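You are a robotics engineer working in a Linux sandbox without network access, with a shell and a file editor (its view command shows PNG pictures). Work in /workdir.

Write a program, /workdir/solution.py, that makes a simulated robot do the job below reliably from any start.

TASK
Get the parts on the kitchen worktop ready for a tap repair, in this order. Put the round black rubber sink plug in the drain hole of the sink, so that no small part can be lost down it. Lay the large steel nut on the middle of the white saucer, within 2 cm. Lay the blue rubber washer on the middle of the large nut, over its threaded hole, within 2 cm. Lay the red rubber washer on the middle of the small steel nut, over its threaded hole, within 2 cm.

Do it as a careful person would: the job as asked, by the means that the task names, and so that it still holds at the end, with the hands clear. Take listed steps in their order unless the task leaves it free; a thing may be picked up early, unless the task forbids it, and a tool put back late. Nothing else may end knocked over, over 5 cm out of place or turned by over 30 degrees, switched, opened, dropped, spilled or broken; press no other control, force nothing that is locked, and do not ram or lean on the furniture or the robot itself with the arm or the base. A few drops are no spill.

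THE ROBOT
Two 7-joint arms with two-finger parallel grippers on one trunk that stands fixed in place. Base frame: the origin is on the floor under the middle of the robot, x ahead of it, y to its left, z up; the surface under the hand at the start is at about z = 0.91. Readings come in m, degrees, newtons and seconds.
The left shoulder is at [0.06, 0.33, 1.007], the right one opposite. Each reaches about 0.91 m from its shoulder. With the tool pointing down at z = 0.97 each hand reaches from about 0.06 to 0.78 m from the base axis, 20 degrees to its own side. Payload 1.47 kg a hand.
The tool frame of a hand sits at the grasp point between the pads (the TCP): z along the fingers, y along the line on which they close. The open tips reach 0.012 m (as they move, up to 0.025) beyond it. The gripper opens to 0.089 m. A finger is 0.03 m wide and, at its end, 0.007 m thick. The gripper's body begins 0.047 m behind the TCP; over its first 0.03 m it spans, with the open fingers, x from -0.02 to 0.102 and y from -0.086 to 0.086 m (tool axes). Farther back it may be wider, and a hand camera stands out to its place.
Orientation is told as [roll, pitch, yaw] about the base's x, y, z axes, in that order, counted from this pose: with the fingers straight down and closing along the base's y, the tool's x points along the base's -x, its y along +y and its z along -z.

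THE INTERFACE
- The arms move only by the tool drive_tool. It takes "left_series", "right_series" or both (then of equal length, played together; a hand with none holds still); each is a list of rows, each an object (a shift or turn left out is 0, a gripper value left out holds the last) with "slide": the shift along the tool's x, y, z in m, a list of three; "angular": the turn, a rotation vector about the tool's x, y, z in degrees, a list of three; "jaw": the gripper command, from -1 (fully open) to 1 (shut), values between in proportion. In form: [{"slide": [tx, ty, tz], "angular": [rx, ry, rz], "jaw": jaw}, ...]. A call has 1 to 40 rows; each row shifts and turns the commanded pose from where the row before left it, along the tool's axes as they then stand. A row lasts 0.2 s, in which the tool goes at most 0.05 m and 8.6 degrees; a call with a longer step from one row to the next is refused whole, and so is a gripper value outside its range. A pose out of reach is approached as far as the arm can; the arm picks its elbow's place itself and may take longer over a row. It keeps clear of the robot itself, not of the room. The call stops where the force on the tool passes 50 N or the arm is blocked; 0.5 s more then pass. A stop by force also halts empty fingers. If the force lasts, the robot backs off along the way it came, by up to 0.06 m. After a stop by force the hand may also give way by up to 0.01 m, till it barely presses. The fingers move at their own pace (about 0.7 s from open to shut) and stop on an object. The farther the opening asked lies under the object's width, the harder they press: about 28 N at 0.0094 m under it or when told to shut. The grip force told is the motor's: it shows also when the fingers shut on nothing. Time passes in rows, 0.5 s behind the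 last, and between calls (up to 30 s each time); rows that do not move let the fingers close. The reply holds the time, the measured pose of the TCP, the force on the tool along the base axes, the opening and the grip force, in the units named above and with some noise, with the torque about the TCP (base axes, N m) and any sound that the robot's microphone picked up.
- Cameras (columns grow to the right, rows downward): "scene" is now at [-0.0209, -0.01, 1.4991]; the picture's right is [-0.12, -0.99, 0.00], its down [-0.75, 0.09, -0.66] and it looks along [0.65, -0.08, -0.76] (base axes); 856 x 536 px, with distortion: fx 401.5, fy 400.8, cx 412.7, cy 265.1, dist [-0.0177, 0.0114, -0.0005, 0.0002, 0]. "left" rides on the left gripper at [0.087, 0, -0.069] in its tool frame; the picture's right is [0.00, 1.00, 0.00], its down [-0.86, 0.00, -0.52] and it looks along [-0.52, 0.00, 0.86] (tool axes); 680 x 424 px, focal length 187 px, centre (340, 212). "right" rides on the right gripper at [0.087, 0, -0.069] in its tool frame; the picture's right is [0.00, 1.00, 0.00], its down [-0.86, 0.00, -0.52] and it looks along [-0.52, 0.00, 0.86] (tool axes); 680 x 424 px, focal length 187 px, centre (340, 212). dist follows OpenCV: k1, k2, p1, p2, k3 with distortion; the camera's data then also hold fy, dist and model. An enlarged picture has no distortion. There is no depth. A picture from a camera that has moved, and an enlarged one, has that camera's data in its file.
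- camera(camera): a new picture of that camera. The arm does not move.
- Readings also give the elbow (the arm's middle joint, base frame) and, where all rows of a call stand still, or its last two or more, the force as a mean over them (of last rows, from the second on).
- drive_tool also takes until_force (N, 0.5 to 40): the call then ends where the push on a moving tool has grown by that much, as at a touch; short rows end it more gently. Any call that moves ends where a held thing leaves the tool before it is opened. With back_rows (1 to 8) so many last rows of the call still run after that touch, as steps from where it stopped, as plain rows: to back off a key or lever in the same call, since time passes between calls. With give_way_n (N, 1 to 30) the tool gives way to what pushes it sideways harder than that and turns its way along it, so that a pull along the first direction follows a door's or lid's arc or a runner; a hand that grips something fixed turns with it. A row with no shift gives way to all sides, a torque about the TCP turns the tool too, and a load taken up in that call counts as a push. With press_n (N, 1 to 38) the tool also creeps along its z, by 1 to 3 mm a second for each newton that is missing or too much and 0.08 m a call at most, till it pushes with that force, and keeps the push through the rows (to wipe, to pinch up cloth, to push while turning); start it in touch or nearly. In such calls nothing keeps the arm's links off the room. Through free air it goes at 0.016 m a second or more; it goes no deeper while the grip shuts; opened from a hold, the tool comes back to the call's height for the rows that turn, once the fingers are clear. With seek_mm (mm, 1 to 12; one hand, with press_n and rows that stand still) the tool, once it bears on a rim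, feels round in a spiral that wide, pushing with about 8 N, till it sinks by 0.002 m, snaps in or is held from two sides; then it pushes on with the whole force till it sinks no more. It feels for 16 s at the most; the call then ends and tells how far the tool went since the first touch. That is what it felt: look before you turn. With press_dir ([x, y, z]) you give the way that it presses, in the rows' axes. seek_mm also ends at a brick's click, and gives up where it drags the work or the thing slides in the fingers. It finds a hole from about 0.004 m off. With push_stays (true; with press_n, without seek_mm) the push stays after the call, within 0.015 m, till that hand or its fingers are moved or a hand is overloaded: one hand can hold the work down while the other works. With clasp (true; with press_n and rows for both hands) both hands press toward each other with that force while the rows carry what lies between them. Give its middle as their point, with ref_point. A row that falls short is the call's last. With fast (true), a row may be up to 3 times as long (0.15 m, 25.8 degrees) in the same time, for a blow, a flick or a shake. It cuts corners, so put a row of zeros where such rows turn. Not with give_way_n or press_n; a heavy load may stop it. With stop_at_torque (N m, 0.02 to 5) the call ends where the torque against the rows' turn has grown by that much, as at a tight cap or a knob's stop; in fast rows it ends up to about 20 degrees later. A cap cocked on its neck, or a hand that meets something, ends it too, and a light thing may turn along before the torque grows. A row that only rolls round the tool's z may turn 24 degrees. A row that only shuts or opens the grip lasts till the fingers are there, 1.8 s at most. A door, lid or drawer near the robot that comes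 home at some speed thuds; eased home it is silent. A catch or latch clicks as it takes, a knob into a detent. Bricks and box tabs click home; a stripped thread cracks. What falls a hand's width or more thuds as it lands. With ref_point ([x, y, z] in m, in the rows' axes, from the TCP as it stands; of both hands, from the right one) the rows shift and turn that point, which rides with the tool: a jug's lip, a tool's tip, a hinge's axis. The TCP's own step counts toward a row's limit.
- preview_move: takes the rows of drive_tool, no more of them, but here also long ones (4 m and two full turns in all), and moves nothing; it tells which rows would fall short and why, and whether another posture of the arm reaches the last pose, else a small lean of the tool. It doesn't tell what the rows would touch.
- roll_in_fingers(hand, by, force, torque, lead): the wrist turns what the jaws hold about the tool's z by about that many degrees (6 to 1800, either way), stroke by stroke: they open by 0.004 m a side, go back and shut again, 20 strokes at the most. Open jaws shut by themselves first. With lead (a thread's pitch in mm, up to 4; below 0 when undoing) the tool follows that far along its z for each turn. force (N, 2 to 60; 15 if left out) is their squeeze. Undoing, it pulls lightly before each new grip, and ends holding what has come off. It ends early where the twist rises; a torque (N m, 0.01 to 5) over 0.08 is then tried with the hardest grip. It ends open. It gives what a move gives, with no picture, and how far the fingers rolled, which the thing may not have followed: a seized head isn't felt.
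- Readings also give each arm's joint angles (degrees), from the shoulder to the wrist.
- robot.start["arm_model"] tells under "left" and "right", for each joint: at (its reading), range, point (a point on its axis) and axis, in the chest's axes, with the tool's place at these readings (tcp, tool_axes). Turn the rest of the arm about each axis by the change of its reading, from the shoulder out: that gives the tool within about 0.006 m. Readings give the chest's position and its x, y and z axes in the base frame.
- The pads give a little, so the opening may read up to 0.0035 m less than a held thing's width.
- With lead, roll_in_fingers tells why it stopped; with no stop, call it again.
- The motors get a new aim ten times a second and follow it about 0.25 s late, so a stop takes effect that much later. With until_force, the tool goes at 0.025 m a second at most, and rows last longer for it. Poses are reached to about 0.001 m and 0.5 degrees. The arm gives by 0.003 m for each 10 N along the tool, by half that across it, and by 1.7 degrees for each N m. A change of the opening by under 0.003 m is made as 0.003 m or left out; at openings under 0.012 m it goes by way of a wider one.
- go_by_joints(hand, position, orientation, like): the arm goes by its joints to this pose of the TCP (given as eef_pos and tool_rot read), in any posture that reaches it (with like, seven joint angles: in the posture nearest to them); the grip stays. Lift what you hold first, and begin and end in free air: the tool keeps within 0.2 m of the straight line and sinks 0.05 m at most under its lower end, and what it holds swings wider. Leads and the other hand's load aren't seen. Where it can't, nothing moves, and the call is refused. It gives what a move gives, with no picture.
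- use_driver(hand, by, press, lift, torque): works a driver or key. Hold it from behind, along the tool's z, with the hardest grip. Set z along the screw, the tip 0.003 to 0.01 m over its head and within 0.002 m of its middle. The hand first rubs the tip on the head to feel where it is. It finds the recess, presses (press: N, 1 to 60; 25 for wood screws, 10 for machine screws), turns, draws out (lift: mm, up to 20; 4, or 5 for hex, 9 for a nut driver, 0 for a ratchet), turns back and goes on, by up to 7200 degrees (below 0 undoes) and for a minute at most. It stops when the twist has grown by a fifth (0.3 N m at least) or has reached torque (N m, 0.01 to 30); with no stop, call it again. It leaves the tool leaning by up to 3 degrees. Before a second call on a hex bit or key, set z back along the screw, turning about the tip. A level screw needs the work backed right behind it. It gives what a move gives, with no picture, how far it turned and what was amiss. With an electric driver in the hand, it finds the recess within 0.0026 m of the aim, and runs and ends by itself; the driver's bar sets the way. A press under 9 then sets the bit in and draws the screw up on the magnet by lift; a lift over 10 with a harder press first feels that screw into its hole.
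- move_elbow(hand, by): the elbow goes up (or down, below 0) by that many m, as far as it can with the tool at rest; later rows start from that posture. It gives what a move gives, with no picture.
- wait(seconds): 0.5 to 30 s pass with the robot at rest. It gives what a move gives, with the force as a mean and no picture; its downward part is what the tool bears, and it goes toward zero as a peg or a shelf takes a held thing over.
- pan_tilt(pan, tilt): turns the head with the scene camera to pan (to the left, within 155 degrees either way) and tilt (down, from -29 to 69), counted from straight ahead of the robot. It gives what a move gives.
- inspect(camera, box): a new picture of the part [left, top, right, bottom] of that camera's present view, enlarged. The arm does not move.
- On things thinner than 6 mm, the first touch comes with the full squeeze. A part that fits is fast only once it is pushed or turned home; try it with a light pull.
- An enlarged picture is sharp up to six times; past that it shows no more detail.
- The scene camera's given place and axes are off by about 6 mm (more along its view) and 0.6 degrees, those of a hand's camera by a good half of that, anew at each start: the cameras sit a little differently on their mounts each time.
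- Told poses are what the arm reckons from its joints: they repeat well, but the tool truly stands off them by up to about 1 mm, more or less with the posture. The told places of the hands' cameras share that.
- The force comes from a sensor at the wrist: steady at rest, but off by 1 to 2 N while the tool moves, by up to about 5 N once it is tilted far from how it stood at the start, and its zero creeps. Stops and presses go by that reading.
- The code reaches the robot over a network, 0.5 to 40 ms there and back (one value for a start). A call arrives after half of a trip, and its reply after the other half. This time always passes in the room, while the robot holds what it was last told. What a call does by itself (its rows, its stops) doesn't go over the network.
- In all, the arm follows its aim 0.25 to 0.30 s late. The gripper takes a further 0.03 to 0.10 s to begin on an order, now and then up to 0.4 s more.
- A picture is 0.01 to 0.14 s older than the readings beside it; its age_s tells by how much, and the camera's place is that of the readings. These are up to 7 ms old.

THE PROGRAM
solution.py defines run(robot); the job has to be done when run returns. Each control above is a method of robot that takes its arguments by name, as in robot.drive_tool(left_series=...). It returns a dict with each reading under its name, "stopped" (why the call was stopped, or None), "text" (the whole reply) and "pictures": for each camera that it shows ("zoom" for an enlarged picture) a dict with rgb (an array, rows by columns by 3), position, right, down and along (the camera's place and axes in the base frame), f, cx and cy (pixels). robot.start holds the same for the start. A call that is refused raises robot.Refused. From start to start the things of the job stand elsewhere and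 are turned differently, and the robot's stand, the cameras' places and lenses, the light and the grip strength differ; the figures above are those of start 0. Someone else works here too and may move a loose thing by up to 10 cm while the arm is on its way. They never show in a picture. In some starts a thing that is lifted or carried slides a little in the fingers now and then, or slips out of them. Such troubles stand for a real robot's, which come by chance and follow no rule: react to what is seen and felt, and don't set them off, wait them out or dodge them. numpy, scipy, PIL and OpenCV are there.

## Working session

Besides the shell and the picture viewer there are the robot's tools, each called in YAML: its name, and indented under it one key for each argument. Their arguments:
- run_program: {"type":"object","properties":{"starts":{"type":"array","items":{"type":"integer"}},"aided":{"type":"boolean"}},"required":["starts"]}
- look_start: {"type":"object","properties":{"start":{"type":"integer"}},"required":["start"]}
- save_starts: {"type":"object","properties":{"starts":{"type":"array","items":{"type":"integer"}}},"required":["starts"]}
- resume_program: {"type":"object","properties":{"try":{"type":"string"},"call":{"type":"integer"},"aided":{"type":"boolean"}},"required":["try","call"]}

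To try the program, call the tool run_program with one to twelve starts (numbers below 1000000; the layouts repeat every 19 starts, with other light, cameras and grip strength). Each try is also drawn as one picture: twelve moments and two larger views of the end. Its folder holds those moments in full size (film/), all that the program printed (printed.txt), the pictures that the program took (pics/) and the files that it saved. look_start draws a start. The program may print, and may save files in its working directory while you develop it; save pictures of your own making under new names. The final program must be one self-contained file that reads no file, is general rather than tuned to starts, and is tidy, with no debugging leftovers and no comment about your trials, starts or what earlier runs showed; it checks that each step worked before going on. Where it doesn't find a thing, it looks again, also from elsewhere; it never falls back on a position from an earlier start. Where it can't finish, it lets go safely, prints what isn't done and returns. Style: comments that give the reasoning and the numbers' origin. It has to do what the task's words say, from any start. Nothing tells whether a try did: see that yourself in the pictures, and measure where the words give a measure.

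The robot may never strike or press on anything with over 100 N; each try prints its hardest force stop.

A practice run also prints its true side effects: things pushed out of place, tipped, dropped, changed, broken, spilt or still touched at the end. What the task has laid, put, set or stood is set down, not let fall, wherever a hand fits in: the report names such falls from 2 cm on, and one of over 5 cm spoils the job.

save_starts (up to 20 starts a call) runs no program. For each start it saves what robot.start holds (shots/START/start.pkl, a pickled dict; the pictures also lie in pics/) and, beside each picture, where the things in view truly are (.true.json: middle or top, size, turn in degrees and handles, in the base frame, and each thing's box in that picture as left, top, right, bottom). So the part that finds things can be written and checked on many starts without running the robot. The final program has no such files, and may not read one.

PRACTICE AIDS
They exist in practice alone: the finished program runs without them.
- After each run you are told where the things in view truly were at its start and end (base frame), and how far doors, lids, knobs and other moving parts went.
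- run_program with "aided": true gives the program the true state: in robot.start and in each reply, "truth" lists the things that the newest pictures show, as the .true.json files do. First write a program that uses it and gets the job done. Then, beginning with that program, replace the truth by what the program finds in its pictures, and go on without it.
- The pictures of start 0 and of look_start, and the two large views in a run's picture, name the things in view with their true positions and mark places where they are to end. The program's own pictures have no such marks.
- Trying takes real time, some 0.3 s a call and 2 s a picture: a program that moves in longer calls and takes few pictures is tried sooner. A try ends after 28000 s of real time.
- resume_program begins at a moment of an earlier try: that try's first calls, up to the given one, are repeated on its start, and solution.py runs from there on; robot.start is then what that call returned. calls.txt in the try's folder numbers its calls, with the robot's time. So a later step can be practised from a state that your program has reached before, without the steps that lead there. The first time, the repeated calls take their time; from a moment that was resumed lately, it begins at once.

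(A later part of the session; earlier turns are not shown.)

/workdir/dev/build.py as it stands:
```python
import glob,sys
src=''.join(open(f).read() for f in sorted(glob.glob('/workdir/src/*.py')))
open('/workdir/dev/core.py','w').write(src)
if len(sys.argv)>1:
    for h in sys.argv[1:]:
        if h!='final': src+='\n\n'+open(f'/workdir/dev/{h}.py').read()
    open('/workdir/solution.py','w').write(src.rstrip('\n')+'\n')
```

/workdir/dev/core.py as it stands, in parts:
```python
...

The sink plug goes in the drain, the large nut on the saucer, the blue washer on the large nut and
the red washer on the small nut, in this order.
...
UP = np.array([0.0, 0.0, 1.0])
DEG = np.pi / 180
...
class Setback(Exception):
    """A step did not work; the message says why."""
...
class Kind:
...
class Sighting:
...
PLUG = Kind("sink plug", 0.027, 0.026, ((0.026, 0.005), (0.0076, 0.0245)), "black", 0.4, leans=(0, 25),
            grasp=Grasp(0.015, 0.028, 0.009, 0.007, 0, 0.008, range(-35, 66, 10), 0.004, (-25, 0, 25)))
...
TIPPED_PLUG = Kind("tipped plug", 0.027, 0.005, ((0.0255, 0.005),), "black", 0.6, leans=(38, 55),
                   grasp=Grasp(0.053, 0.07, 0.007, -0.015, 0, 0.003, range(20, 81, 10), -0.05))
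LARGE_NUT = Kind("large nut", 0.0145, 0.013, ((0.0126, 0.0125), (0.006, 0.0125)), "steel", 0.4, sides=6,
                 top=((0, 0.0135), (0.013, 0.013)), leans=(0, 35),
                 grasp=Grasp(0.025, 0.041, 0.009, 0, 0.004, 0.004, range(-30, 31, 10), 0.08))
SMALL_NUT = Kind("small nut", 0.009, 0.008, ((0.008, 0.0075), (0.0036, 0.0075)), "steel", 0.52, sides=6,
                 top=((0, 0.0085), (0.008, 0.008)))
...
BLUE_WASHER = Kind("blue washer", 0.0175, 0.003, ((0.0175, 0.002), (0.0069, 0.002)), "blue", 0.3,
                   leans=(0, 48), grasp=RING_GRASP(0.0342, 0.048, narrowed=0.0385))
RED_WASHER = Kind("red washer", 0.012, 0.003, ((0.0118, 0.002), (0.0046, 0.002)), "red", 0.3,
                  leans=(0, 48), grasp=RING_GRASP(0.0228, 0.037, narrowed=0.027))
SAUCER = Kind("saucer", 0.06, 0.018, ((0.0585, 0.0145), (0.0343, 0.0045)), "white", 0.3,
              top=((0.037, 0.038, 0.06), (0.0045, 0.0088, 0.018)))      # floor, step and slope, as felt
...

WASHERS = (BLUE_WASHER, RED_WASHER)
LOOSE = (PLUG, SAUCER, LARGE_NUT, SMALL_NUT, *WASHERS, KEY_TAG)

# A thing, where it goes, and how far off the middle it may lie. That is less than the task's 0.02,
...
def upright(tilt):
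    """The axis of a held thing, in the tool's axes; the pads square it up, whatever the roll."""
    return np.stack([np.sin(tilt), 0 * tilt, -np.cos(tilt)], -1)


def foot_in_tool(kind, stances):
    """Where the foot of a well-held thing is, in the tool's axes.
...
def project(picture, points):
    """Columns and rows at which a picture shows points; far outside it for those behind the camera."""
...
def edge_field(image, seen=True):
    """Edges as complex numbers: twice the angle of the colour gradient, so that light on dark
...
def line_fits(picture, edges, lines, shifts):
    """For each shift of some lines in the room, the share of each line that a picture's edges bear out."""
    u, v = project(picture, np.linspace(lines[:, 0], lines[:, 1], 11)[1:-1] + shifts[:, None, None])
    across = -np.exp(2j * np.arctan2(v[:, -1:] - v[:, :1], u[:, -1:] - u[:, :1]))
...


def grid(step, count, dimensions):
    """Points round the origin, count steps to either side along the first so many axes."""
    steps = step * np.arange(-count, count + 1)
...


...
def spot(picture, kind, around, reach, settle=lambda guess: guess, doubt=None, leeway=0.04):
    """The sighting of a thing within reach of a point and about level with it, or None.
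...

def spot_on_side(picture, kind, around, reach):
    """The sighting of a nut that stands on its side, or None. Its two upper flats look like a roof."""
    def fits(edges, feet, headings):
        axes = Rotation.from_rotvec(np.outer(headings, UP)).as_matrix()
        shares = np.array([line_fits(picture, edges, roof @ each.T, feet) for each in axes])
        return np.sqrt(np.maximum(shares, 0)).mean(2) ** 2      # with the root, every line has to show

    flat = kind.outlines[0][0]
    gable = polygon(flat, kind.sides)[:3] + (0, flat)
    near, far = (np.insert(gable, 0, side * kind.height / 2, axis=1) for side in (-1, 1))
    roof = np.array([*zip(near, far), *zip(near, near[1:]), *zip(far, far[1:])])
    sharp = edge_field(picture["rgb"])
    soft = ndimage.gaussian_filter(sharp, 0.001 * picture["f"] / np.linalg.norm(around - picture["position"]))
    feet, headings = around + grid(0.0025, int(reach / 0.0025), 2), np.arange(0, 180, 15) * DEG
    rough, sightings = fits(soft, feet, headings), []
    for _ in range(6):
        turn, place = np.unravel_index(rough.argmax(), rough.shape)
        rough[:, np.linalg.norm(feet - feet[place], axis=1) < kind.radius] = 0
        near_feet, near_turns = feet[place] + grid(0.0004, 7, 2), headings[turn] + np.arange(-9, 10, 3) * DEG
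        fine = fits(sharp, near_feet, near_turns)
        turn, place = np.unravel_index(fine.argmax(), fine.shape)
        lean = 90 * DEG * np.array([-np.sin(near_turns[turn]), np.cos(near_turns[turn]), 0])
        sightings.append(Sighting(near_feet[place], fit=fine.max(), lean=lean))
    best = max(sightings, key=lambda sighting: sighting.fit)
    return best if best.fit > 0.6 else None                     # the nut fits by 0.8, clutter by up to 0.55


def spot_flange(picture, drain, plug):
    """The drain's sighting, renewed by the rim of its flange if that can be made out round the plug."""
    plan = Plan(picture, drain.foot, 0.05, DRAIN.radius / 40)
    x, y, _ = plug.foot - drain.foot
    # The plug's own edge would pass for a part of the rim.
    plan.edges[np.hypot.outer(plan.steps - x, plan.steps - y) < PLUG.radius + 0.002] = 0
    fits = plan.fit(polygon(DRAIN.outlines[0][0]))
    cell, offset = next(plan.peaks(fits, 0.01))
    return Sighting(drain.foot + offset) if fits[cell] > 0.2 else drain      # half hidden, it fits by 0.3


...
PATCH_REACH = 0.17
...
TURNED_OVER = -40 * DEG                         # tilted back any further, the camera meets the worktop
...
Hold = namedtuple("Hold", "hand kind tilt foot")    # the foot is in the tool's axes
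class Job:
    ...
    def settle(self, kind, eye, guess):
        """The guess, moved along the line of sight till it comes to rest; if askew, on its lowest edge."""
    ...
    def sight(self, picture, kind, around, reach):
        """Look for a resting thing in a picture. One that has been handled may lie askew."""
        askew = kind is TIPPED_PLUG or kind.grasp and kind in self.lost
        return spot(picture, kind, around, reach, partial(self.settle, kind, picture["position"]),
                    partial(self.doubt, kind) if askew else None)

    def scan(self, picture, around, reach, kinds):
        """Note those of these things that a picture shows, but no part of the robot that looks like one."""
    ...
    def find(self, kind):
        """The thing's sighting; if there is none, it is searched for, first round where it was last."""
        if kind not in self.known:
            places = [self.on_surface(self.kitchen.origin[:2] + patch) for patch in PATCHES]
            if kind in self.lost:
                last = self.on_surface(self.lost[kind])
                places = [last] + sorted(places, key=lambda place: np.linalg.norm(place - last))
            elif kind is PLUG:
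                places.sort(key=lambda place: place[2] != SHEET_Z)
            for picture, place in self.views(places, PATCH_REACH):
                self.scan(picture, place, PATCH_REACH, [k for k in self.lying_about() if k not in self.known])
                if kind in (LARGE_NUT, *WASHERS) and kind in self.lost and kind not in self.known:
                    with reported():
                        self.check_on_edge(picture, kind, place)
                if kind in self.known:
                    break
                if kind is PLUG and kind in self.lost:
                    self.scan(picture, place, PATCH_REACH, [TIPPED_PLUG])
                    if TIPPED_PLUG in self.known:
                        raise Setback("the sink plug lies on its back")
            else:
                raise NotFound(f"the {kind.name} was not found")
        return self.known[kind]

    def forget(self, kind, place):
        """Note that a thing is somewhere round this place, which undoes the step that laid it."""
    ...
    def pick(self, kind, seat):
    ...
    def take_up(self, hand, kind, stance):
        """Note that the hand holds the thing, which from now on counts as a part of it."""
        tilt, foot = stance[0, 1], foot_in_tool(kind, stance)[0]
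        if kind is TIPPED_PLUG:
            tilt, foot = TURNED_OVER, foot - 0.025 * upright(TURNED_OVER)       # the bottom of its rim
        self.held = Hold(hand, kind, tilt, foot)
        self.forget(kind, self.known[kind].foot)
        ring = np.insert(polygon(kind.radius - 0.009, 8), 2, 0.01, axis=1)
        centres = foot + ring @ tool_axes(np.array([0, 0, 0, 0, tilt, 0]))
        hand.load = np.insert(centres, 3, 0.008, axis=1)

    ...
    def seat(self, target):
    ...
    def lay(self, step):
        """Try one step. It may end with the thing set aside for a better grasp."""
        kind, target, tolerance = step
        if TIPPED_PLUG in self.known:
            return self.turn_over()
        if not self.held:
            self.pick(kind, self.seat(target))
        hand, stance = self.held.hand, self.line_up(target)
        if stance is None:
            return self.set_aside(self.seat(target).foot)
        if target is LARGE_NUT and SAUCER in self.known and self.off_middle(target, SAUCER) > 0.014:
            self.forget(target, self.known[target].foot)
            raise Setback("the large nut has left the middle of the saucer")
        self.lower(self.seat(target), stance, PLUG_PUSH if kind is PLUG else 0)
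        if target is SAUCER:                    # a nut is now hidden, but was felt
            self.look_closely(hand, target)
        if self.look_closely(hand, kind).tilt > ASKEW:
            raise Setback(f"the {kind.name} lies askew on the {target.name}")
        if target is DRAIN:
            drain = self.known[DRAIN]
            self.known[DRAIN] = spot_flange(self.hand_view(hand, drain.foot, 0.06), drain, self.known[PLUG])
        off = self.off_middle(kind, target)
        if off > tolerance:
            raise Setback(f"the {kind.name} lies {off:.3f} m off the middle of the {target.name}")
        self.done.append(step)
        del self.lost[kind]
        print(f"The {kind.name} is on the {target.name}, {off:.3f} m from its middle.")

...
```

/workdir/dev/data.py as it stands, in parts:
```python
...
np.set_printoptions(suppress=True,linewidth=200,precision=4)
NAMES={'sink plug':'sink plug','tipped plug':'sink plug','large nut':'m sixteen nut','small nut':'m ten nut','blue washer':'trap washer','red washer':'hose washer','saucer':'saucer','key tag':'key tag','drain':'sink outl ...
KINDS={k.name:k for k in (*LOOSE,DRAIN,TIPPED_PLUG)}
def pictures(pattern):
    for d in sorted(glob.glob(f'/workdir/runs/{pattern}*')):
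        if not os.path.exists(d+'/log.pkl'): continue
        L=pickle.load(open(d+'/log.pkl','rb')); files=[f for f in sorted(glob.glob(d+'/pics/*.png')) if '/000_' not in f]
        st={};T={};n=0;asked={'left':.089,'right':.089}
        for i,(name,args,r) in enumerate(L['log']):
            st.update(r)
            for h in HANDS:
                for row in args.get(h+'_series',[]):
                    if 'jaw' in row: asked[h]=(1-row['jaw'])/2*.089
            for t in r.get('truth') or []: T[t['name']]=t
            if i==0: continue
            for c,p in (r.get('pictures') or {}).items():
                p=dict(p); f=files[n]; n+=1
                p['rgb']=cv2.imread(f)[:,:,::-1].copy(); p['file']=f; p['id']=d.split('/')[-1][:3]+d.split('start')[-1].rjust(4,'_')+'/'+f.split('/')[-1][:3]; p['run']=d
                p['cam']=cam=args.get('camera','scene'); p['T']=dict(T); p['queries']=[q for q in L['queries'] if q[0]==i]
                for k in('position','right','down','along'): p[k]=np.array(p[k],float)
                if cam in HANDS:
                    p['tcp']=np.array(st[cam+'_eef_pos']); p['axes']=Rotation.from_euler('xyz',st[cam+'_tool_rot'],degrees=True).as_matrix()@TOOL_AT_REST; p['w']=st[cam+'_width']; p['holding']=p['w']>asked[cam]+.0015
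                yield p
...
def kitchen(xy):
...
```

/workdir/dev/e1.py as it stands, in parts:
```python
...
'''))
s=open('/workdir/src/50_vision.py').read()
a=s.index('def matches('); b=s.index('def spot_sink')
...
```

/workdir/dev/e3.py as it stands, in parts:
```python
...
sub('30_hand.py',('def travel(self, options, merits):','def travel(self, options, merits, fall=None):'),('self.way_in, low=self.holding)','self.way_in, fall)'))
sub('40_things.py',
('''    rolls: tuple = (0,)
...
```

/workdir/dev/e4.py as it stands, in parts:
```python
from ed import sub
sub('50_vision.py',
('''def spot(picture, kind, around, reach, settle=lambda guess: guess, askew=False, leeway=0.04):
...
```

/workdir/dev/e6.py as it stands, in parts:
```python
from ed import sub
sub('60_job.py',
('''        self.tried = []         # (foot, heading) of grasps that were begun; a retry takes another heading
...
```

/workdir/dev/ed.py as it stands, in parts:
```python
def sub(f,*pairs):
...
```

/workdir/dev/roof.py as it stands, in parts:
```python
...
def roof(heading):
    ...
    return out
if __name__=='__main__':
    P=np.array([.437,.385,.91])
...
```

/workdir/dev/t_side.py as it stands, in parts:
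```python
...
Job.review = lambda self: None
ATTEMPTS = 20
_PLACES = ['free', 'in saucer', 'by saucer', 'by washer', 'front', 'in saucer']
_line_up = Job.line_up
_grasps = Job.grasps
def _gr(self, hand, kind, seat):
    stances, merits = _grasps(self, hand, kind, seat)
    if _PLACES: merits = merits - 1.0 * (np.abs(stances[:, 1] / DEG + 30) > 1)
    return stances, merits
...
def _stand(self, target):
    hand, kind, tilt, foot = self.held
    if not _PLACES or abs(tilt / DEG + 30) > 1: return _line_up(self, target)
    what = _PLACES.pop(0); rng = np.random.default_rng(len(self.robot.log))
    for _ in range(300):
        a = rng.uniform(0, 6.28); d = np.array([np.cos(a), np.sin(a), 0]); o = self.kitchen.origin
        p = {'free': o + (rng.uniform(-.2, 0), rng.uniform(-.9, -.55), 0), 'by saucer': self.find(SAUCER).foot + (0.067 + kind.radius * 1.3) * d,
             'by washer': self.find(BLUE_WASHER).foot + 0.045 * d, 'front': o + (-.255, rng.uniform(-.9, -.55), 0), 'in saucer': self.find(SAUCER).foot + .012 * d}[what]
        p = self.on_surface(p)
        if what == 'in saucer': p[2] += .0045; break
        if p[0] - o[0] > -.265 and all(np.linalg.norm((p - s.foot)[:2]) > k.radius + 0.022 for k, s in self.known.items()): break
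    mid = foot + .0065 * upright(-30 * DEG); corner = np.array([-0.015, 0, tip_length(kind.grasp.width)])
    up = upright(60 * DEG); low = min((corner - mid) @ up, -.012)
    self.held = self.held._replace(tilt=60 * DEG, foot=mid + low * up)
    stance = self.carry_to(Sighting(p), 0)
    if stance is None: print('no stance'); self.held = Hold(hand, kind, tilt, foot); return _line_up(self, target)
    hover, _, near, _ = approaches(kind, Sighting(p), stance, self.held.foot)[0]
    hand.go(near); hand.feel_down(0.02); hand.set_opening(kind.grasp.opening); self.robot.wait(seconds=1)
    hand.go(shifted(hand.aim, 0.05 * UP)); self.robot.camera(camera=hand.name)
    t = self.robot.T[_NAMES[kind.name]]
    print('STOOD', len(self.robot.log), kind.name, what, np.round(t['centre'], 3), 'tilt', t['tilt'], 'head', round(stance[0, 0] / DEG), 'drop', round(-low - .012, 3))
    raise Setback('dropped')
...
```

View /workdir/dev/t.png

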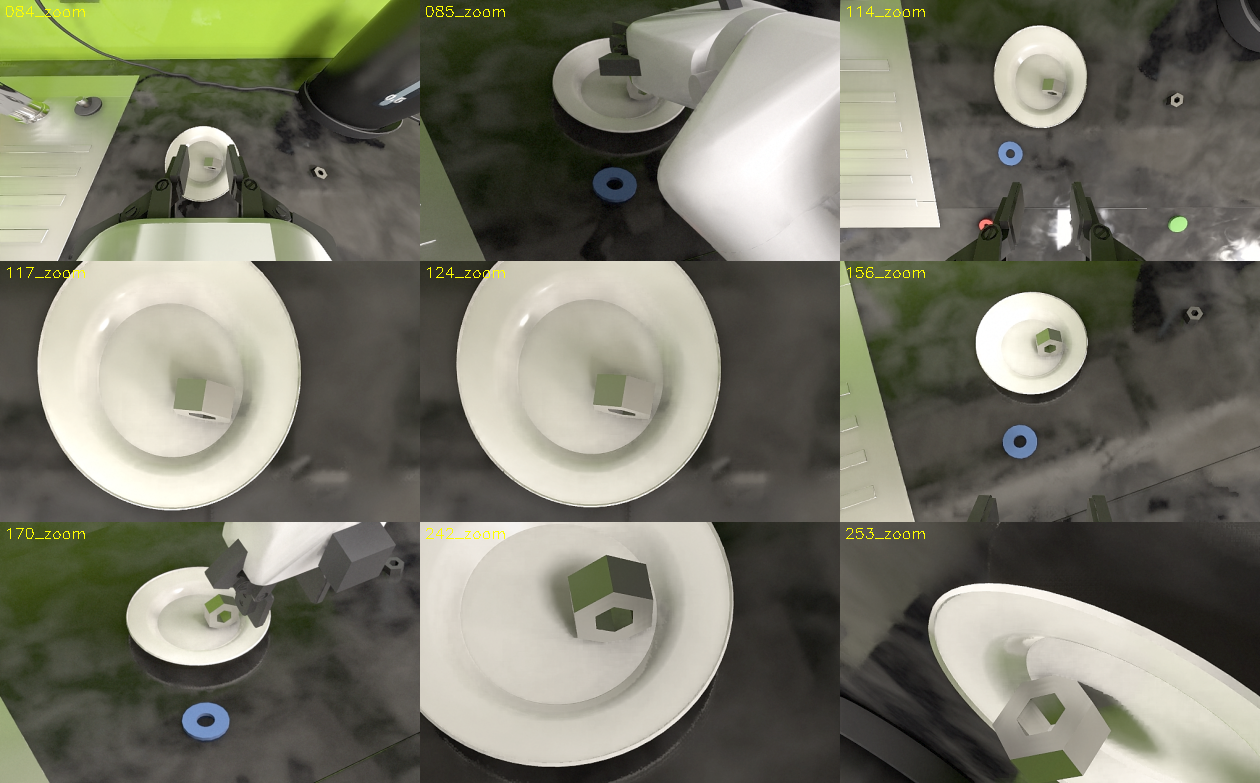

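```bash
cd /workdir/dev && cat > roof2.py <<'EOF'
from data import *
import itertools,pickle
def shrink(picture,scale):
    if scale>=1: return picture
    rgb=cv2.resize(picture['rgb'],None,fx=scale,fy=scale,interpolation=cv2.INTER_AREA)
    return {**picture,'rgb':rgb,'f':picture['f']*scale,'cx':(picture['cx']+.5)*scale-.5,'cy':(picture['cy']+.5)*scale-.5}
def mk(half,eave,ridge,t):
    g=np.array([(-half,eave),(0,ridge),(half,eave)]); near,far=(np.insert(g,0,s*t/2,axis=1) for s in(-1,1))
    return np.array([*zip(near,far),*zip(near,near[1:]),*zip(far,far[1:])])
def best(p,foot,roof,cell):
    p=shrink(p,np.linalg.norm(foot-p['position'])/p['f']/cell); e=edge_field(p['rgb'])
    def fits(e,feet,hs):
        ax=Rotation.from_rotvec(np.outer(hs,UP)).as_matrix()
        return np.sqrt(np.maximum(np.array([line_fits(p,e,roof@a.T,feet) for a in ax]),0)).mean(2)**2
    feet=foot+grid(.001,9,2); hs=np.arange(0,180,10)*DEG
    r=fits(ndimage.gaussian_filter(e,1),feet,hs); a,b=np.unravel_index(r.argmax(),r.shape)
    return fits(e,feet[b]+grid(.0003,5,2),hs[a]+np.arange(-6,7,2)*DEG).max()
if __name__=='__main__':
    S=[]
    for p in pictures('044'):
        t=p['truth'].get('m sixteen nut')
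        if not t or t['tilt']!=90 or p.get('holding') or 'zoom' not in p['file']: continue
        f=np.array(t['centre'])-.012*UP; u,v=project(p,f+.02*UP); px=p['f']/np.linalg.norm(f-p['position'])
        if not(.02*px<u<p['rgb'].shape[1]-.02*px and .02*px<v<p['rgb'].shape[0]-.02*px): continue
        if px>2500: S.append((p,f))
    print(len(S)); S=S[::2]
    for dims in [(.0126,.0199,.0271,.013),(.012,.0189,.0259,.013),(.0126,.0193,.0265,.013),(.0126,.0193,.0265,.0123),(.0126,.0193,.0265,.0137),(.013,.0195,.027,.013)]:
        for cell in (.0001,.0005,.0008):
            r=np.array([best(p,f,mk(*dims),cell) for p,f in S]); print(dims,cell,np.percentile(r,[10,25,50,75,90]).round(2))
EOF
OMP_NUM_THREADS=1 python3 roof2.py
```

```text
40
(0.0126, 0.0199, 0.0271, 0.013) 0.0001 [0.33 0.57 0.66 0.76 0.79]
(0.0126, 0.0199, 0.0271, 0.013) 0.0005 [0.43 0.62 0.74 0.8  0.84]
(0.0126, 0.0199, 0.0271, 0.013) 0.0008 [0.43 0.58 0.66 0.76 0.81]
(0.012, 0.0189, 0.0259, 0.013) 0.0001 [0.27 0.37 0.44 0.48 0.54]
(0.012, 0.0189, 0.0259, 0.013) 0.0005 [0.31 0.49 0.53 0.59 0.61]
(0.012, 0.0189, 0.0259, 0.013) 0.0008 [0.41 0.51 0.58 0.68 0.72]
(0.0126, 0.0193, 0.0265, 0.013) 0.0001 [0.28 0.57 0.67 0.74 0.78]
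(0.0126, 0.0193, 0.0265, 0.013) 0.0005 [0.44 0.63 0.74 0.8  0.83]
(0.0126, 0.0193, 0.0265, 0.013) 0.0008 [0.43 0.57 0.66 0.76 0.81]
(0.0126, 0.0193, 0.0265, 0.0123) 0.0001 [0.24 0.38 0.56 0.64 0.68]
(0.0126, 0.0193, 0.0265, 0.0123) 0.0005 [0.4  0.65 0.68 0.74 0.77]
(0.0126, 0.0193, 0.0265, 0.0123) 0.0008 [0.42 0.58 0.68 0.75 0.81]
(0.0126, 0.0193, 0.0265, 0.0137) 0.0001 [0.33 0.4  0.57 0.64 0.66]
(0.0126, 0.0193, 0.0265, 0.0137) 0.0005 [0.41 0.57 0.64 0.7  0.72]
(0.0126, 0.0193, 0.0265, 0.0137) 0.0008 [0.41 0.54 0.6  0.69 0.74]
(0.013, 0.0195, 0.027, 0.013) 0.0001 [0.29 0.47 0.64 0.82 0.85]
(0.013, 0.0195, 0.027, 0.013) 0.0005 [0.39 0.55 0.72 0.79 0.85]
(0.013, 0.0195, 0.027, 0.013) 0.0008 [0.42 0.55 0.67 0.72 0.81]
```

```bash
cd /workdir/dev && cp /tmp/src_ctx9/60_job.py ../src/60_job.py && python3 - <<'EOF'
import re
from ed import sub
f='/workdir/src/50_vision.py'; s=open(f).read()
a=s.index('def spot_on_side('); b=s.index('def spot_flange(')
s=s[:a]+'''def spot_standing_nut(picture, around, reach, settle):
    """The sighting of the large nut on its side, or None. Its two upper flats look like a roof."""
    def fits(edges, feet, turns):
        shares = np.array([line_fits(picture, edges, ROOF @ axes.T, feet)
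                           for axes in Rotation.from_rotvec(np.outer(turns, UP)).as_matrix()])
        return np.sqrt(np.maximum(shares, 0)).mean(2) ** 2      # with the root, every line has to show

    # With pixels under 0.0005, the edges would be narrower than the roof's size is exact.
    pixel = np.linalg.norm(around - picture["position"]) / picture["f"]
    scale = min(pixel / 0.0005, 1)
    picture = {**picture, **{key: scale * picture[key] for key in ("f", "cx", "cy")}}
    sharp = edge_field(cv2.resize(picture["rgb"], None, fx=scale, fy=scale, interpolation=cv2.INTER_AREA))
    feet, turns = around + grid(0.0025, int(reach / 0.0025), 2), np.arange(0, 180, 15) * DEG
    rough, sightings = fits(ndimage.gaussian_filter(sharp, 0.001 * scale / pixel), feet, turns), []
    for _ in range(6):
        row, column = np.unravel_index(rough.argmax(), rough.shape)
        rough[:, np.linalg.norm(feet - feet[column], axis=1) < STANDING_NUT.radius] = 0
        near_feet = settle(Sighting(feet[column])).foot + grid(0.0004, 8, 2)
        near_turns = turns[row] + np.arange(-9, 10, 3) * DEG
        fine = fits(sharp, near_feet, near_turns)
        row, column = np.unravel_index(fine.argmax(), fine.shape)
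        sightings.append(Sighting(near_feet[column], near_turns[row], fit=fine.max()))
    best = max(sightings, key=lambda sighting: sighting.fit)
    return best if best.fit > STANDING_NUT.least_fit else None


'''+s[b:]
open(f,'w').write(s)
sub('50_vision.py',('''# rib
])
''','''# rib
])
GABLES = np.array([[(-0.0126, y, 0.0195), (0, y, 0.0268), (0.0126, y, 0.0195)] for y in (-0.0065, 0.0065)])
ROOF = np.vstack([GABLES[:, :2], GABLES[:, 1:], GABLES.swapaxes(0, 1)])     # lines of the standing nut
'''))
sub('40_things.py',('''SMALL_NUT = Kind(''','''# On its side it can be gripped in just one direction. The fingers come in tilted, to turn it flat.
STANDING_NUT = Kind("standing nut", 0.0145, 0.024, (), "steel", 0.58, sides=2,
                    grasp=replace(LARGE_NUT.grasp, tilts=range(30, 61, 10), tilt_cost=-0.02))
SMALL_NUT = Kind('''),
('''WASHERS = (BLUE_WASHER, RED_WASHER)
''','''WASHERS = (BLUE_WASHER, RED_WASHER)
TIPPED = {PLUG: TIPPED_PLUG, LARGE_NUT: STANDING_NUT}           # how they may land after a fall
'''))
sub('60_job.py',
('''        askew = kind is TIPPED_PLUG or kind.grasp and kind in self.lost
        return spot(picture, kind, around, reach, partial(self.settle, kind, picture["position"]),
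                    partial(self.doubt, kind) if askew else None)
''','''        settle = partial(self.settle, kind, picture["position"])
        if kind is STANDING_NUT:
            return spot_standing_nut(picture, around, reach, settle)
        askew = kind is TIPPED_PLUG or kind.grasp and kind in self.lost
        sighting = spot(picture, kind, around, reach, settle, partial(self.doubt, kind) if askew else None)
        # Seen at a slant, the end of a standing nut looks just like the top of a lying one.
        if askew and sighting and kind is LARGE_NUT and self.sight(picture, STANDING_NUT, sighting.foot, 0.02):
            return None
        return sighting
'''),
('''                if kind is PLUG and kind in self.lost:
                    self.scan(picture, place, PATCH_REACH, [TIPPED_PLUG])
                    if TIPPED_PLUG in self.known:
                        raise Setback("the sink plug lies on its back")
''','''                if kind in TIPPED and kind in self.lost:
                    self.scan(picture, place, PATCH_REACH, [TIPPED[kind]])
                    if TIPPED[kind] in self.known:
                        raise Setback(f"the {kind.name} has tipped over")
'''),
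('''        tilt, foot = stance[0, 1], foot_in_tool(kind, stance)[0]
        if kind is TIPPED_PLUG:
            tilt, foot = TURNED_OVER, foot - 0.025 * upright(TURNED_OVER)       # the bottom of its rim
        self.held = Hold(hand, kind, tilt, foot)
        self.forget(kind, self.known[kind].foot)
''','''        tilt, foot, place = stance[0, 1], foot_in_tool(kind, stance)[0], self.known.pop(kind).foot
        if kind is TIPPED_PLUG:
            tilt, foot = TURNED_OVER, foot - 0.025 * upright(TURNED_OVER)       # the bottom of its rim
        elif kind is STANDING_NUT:              # turned by 70 degrees, it falls flat when it is let go
            middle = foot + kind.height / 2 * upright(tilt)
            kind, tilt = LARGE_NUT, tilt - 70 * DEG
            foot = middle - 0.01 * upright(tilt)
        self.held = Hold(hand, kind, tilt, foot)
        self.forget(kind, place)
'''),
('''            self.pick(kind, self.seat(target))
        hand, stance = self.held.hand, self.line_up''','''            self.pick(STANDING_NUT if STANDING_NUT in self.known else kind, self.seat(target))
        hand, stance = self.held.hand, self.line_up'''),
)
EOF
python3 build.py && cat > roof3.py <<'EOF'
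"roof fits on logged pictures: standing nuts, lying nuts, clutter"
from data import *
import core,dataclasses
from multiprocessing import Pool
core.STANDING_NUT=dataclasses.replace(STANDING_NUT,least_fit=-1)
def one(pattern):
    out=[]
    for p in pictures(pattern):
        qs=[q for q in p['queries'] if q[1]=='large nut']; t=p['T'].get('m sixteen nut'); 
        if not qs or not t or 'zoom' not in p['file'] or 'sink outlet' not in p['T']: continue
        job=Job.__new__(Job); job.kitchen=kitchen(p['T']['sink outlet']['top'][:2]); job.known={}
        if 'saucer' in p['T']: job.known[SAUCER]=Sighting(foot(p,SAUCER,'T'))
        _,_,around,reach,eye,s=qs[0]; p['position']=eye; st=partial(job.settle,STANDING_NUT,eye)
        if reach==.018: continue
        c=np.array(t['centre'])
        if s is not None:
            r=core.spot_standing_nut(p,s[0],.02,st); out.append((p['id'],'veto',t['tilt'],r.fit,np.linalg.norm((r.foot-c)[:2]),np.linalg.norm((s[0]-c)[:2]),p['cam'],r.foot-job.kitchen.origin))
        if s is None or t['tilt']==90:
            r=core.spot_standing_nut(p,around,reach,st); out.append((p['id'],'search',t['tilt'],r.fit,np.linalg.norm((r.foot-c)[:2]),reach,p['cam'],r.foot-job.kitchen.origin))
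    return out
if __name__=='__main__':
    runs=[d.split('/')[-1] for pat in sys.argv[1:] for d in sorted(glob.glob(f'/workdir/runs/{pat}*')) if os.path.exists(d+'/log.pkl')]
    R=sum(Pool(os.cpu_count()).map(one,runs,1),[]); pickle.dump(R,open('/tmp/roof.pkl','wb'))
    P=lambda v:(len(v),np.percentile(v,[0,10,25,50,75,90,99,100]).round(2)) if len(v) else 0
    print('lying, veto fit',P([r[3] for r in R if r[1]=='veto' and r[2]!=90]))
    print('standing, veto fit',sorted(round(r[3],2) for r in R if r[1]=='veto' and r[2]==90 and r[5]<.03))
    print('standing, found',P([r[3] for r in R if r[1]=='search' and r[2]==90 and r[4]<.01]))
    print('err',P([1000*r[4] for r in R if r[1]=='search' and r[2]==90 and r[4]<.01 and r[3]>.58]))
    F=[r for r in R if r[1]=='search' and (r[2]!=90 or r[4]>.015)]; print('clutter',P([r[3] for r in F]))
    for r in sorted(F+[r for r in R if r[1]=='veto' and r[2]!=90],key=lambda r:-r[3])[:25]: print(r[0],r[1],r[2],round(r[3],2),round(r[4],3),r[6],r[7].round(3))
EOF
nproc; time OMP_NUM_THREADS=1 python3 roof3.py 044 018 030
```

```text
2
lying, veto fit (99, array([0.17, 0.21, 0.24, 0.26, 0.33, 0.38, 0.45, 0.47]))
standing, veto fit [np.float64(0.27), np.float64(0.33), np.float64(0.37), np.float64(0.65), np.float64(0.71), np.float64(0.77), np.float64(0.79), np.float64(0.79), np.float64(0.81), np.float64(0.82), np.float64(0.84), np.float64(0.85), np.float64(0.86), np.float64(0.89)]
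standing, found (76, array([0.29, 0.59, 0.64, 0.73, 0.81, 0.86, 0.9 , 0.9 ]))
err (69, array([0.16, 0.53, 0.85, 1.45, 2.07, 2.51, 4.73, 4.88]))
clutter (154, array([0.18, 0.24, 0.3 , 0.35, 0.41, 0.48, 0.54, 0.66]))
044_191/149 search 90 0.66 0.019 scene [-0.164 -0.646  0.921]
044_200/255 search 90 0.55 0.162 right [ 0.123 -0.587  0.91 ]
044_191/158 search 90 0.53 0.091 right [-0.237 -0.654  0.91 ]
044_195/141 search 0 0.53 0.18 right [-0.169 -0.68   0.91 ]
018_207/016 search 0 0.52 0.422 scene [ 0.232 -0.285  0.912]
044_200/347 search 90 0.52 0.454 scene [ 0.218 -0.287  0.912]
044_195/142 search 0 0.51 0.18 right [-0.169 -0.68   0.91 ]
044_200/261 search 90 0.51 0.164 right [ 0.125 -0.587  0.91 ]
044_200/259 search 90 0.5 0.211 right [-0.178 -0.805  0.91 ]
044_195/125 search 0 0.5 0.657 scene [-0.218 -1.311  0.91 ]
044_195/146 search 0 0.5 0.18 right [-0.169 -0.68   0.91 ]
044_200/344 search 90 0.5 0.245 right [-0.186 -0.816  0.91 ]
044_191/156 search 90 0.49 0.091 right [-0.237 -0.655  0.91 ]
044_200/254 search 90 0.49 0.123 right [ 0.107 -0.632  0.91 ]
044_200/337 search 90 0.49 0.171 right [ 0.171 -0.605  0.91 ]
044_200/342 search 90 0.48 0.171 right [ 0.172 -0.604  0.91 ]
044_195/148 search 0 0.47 0.221 right [-0.181 -0.808  0.91 ]
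044_191/064 veto 0 0.47 0.012 right [-0.249 -0.806  0.91 ]
044_200/350 search 90 0.46 0.284 scene [ 0.125 -0.432  0.912]
044_200/336 search 90 0.46 0.157 right [ 0.164 -0.619  0.91 ]
044_191/299 veto 0 0.45 0.02 right [-0.279 -0.816  0.91 ]
044_195/156 search 0 0.45 0.536 scene [-0.031 -1.229  0.91 ]
044_191/297 veto 0 0.45 0.02 right [-0.278 -0.816  0.91 ]
044_195/109 search 0 0.45 0.114 right [-0.078 -0.768  0.91 ]
044_191/071 veto 0 0.44 0.016 right [-0.25  -0.815  0.91 ]
real	8m7.002s
user	11m24.515s
sys	0m40.214s
```

```bash
cd /workdir/dev && python3 - <<'EOF'
s=open('t_side.py').read()
s=s.replace("    if _PLACES: merits","    _LAST[:] = [kind]\n    if _PLACES and kind is LARGE_NUT: merits")
s=s.replace("_line_up = Job.line_up\n","_line_up = Job.line_up; _LAST = []\n")
s=s.replace("if not _PLACES or abs","if not _PLACES or _LAST[0] is STANDING_NUT or abs")
s=s.replace("ATTEMPTS = 20","ATTEMPTS = 30")
s+='''_lay = Job.lay
def _again(self, step):
    try: _lay(self, step)
    finally:
        t = self.robot.T['m sixteen nut']; print('   nut', len(self.robot.log), np.round(t['centre'], 3), t['tilt'], 'saucer', np.round(self.robot.T.get('saucer', t)['centre'], 3))
    if _PLACES: self.done.clear()
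Job.lay = _again
_take = Job.take_up
def _tk(self, hand, kind, stance):
    if kind is STANDING_NUT: print('  GRIP', len(self.robot.log), (stance[0] / DEG).round(), 'width', hand.opening)
    _take(self, hand, kind, stance)
Job.take_up = _tk
'''
open('t_side.py','w').write(s)
EOF
python3 build.py log check verb t_side
```

```text
(no output)
```

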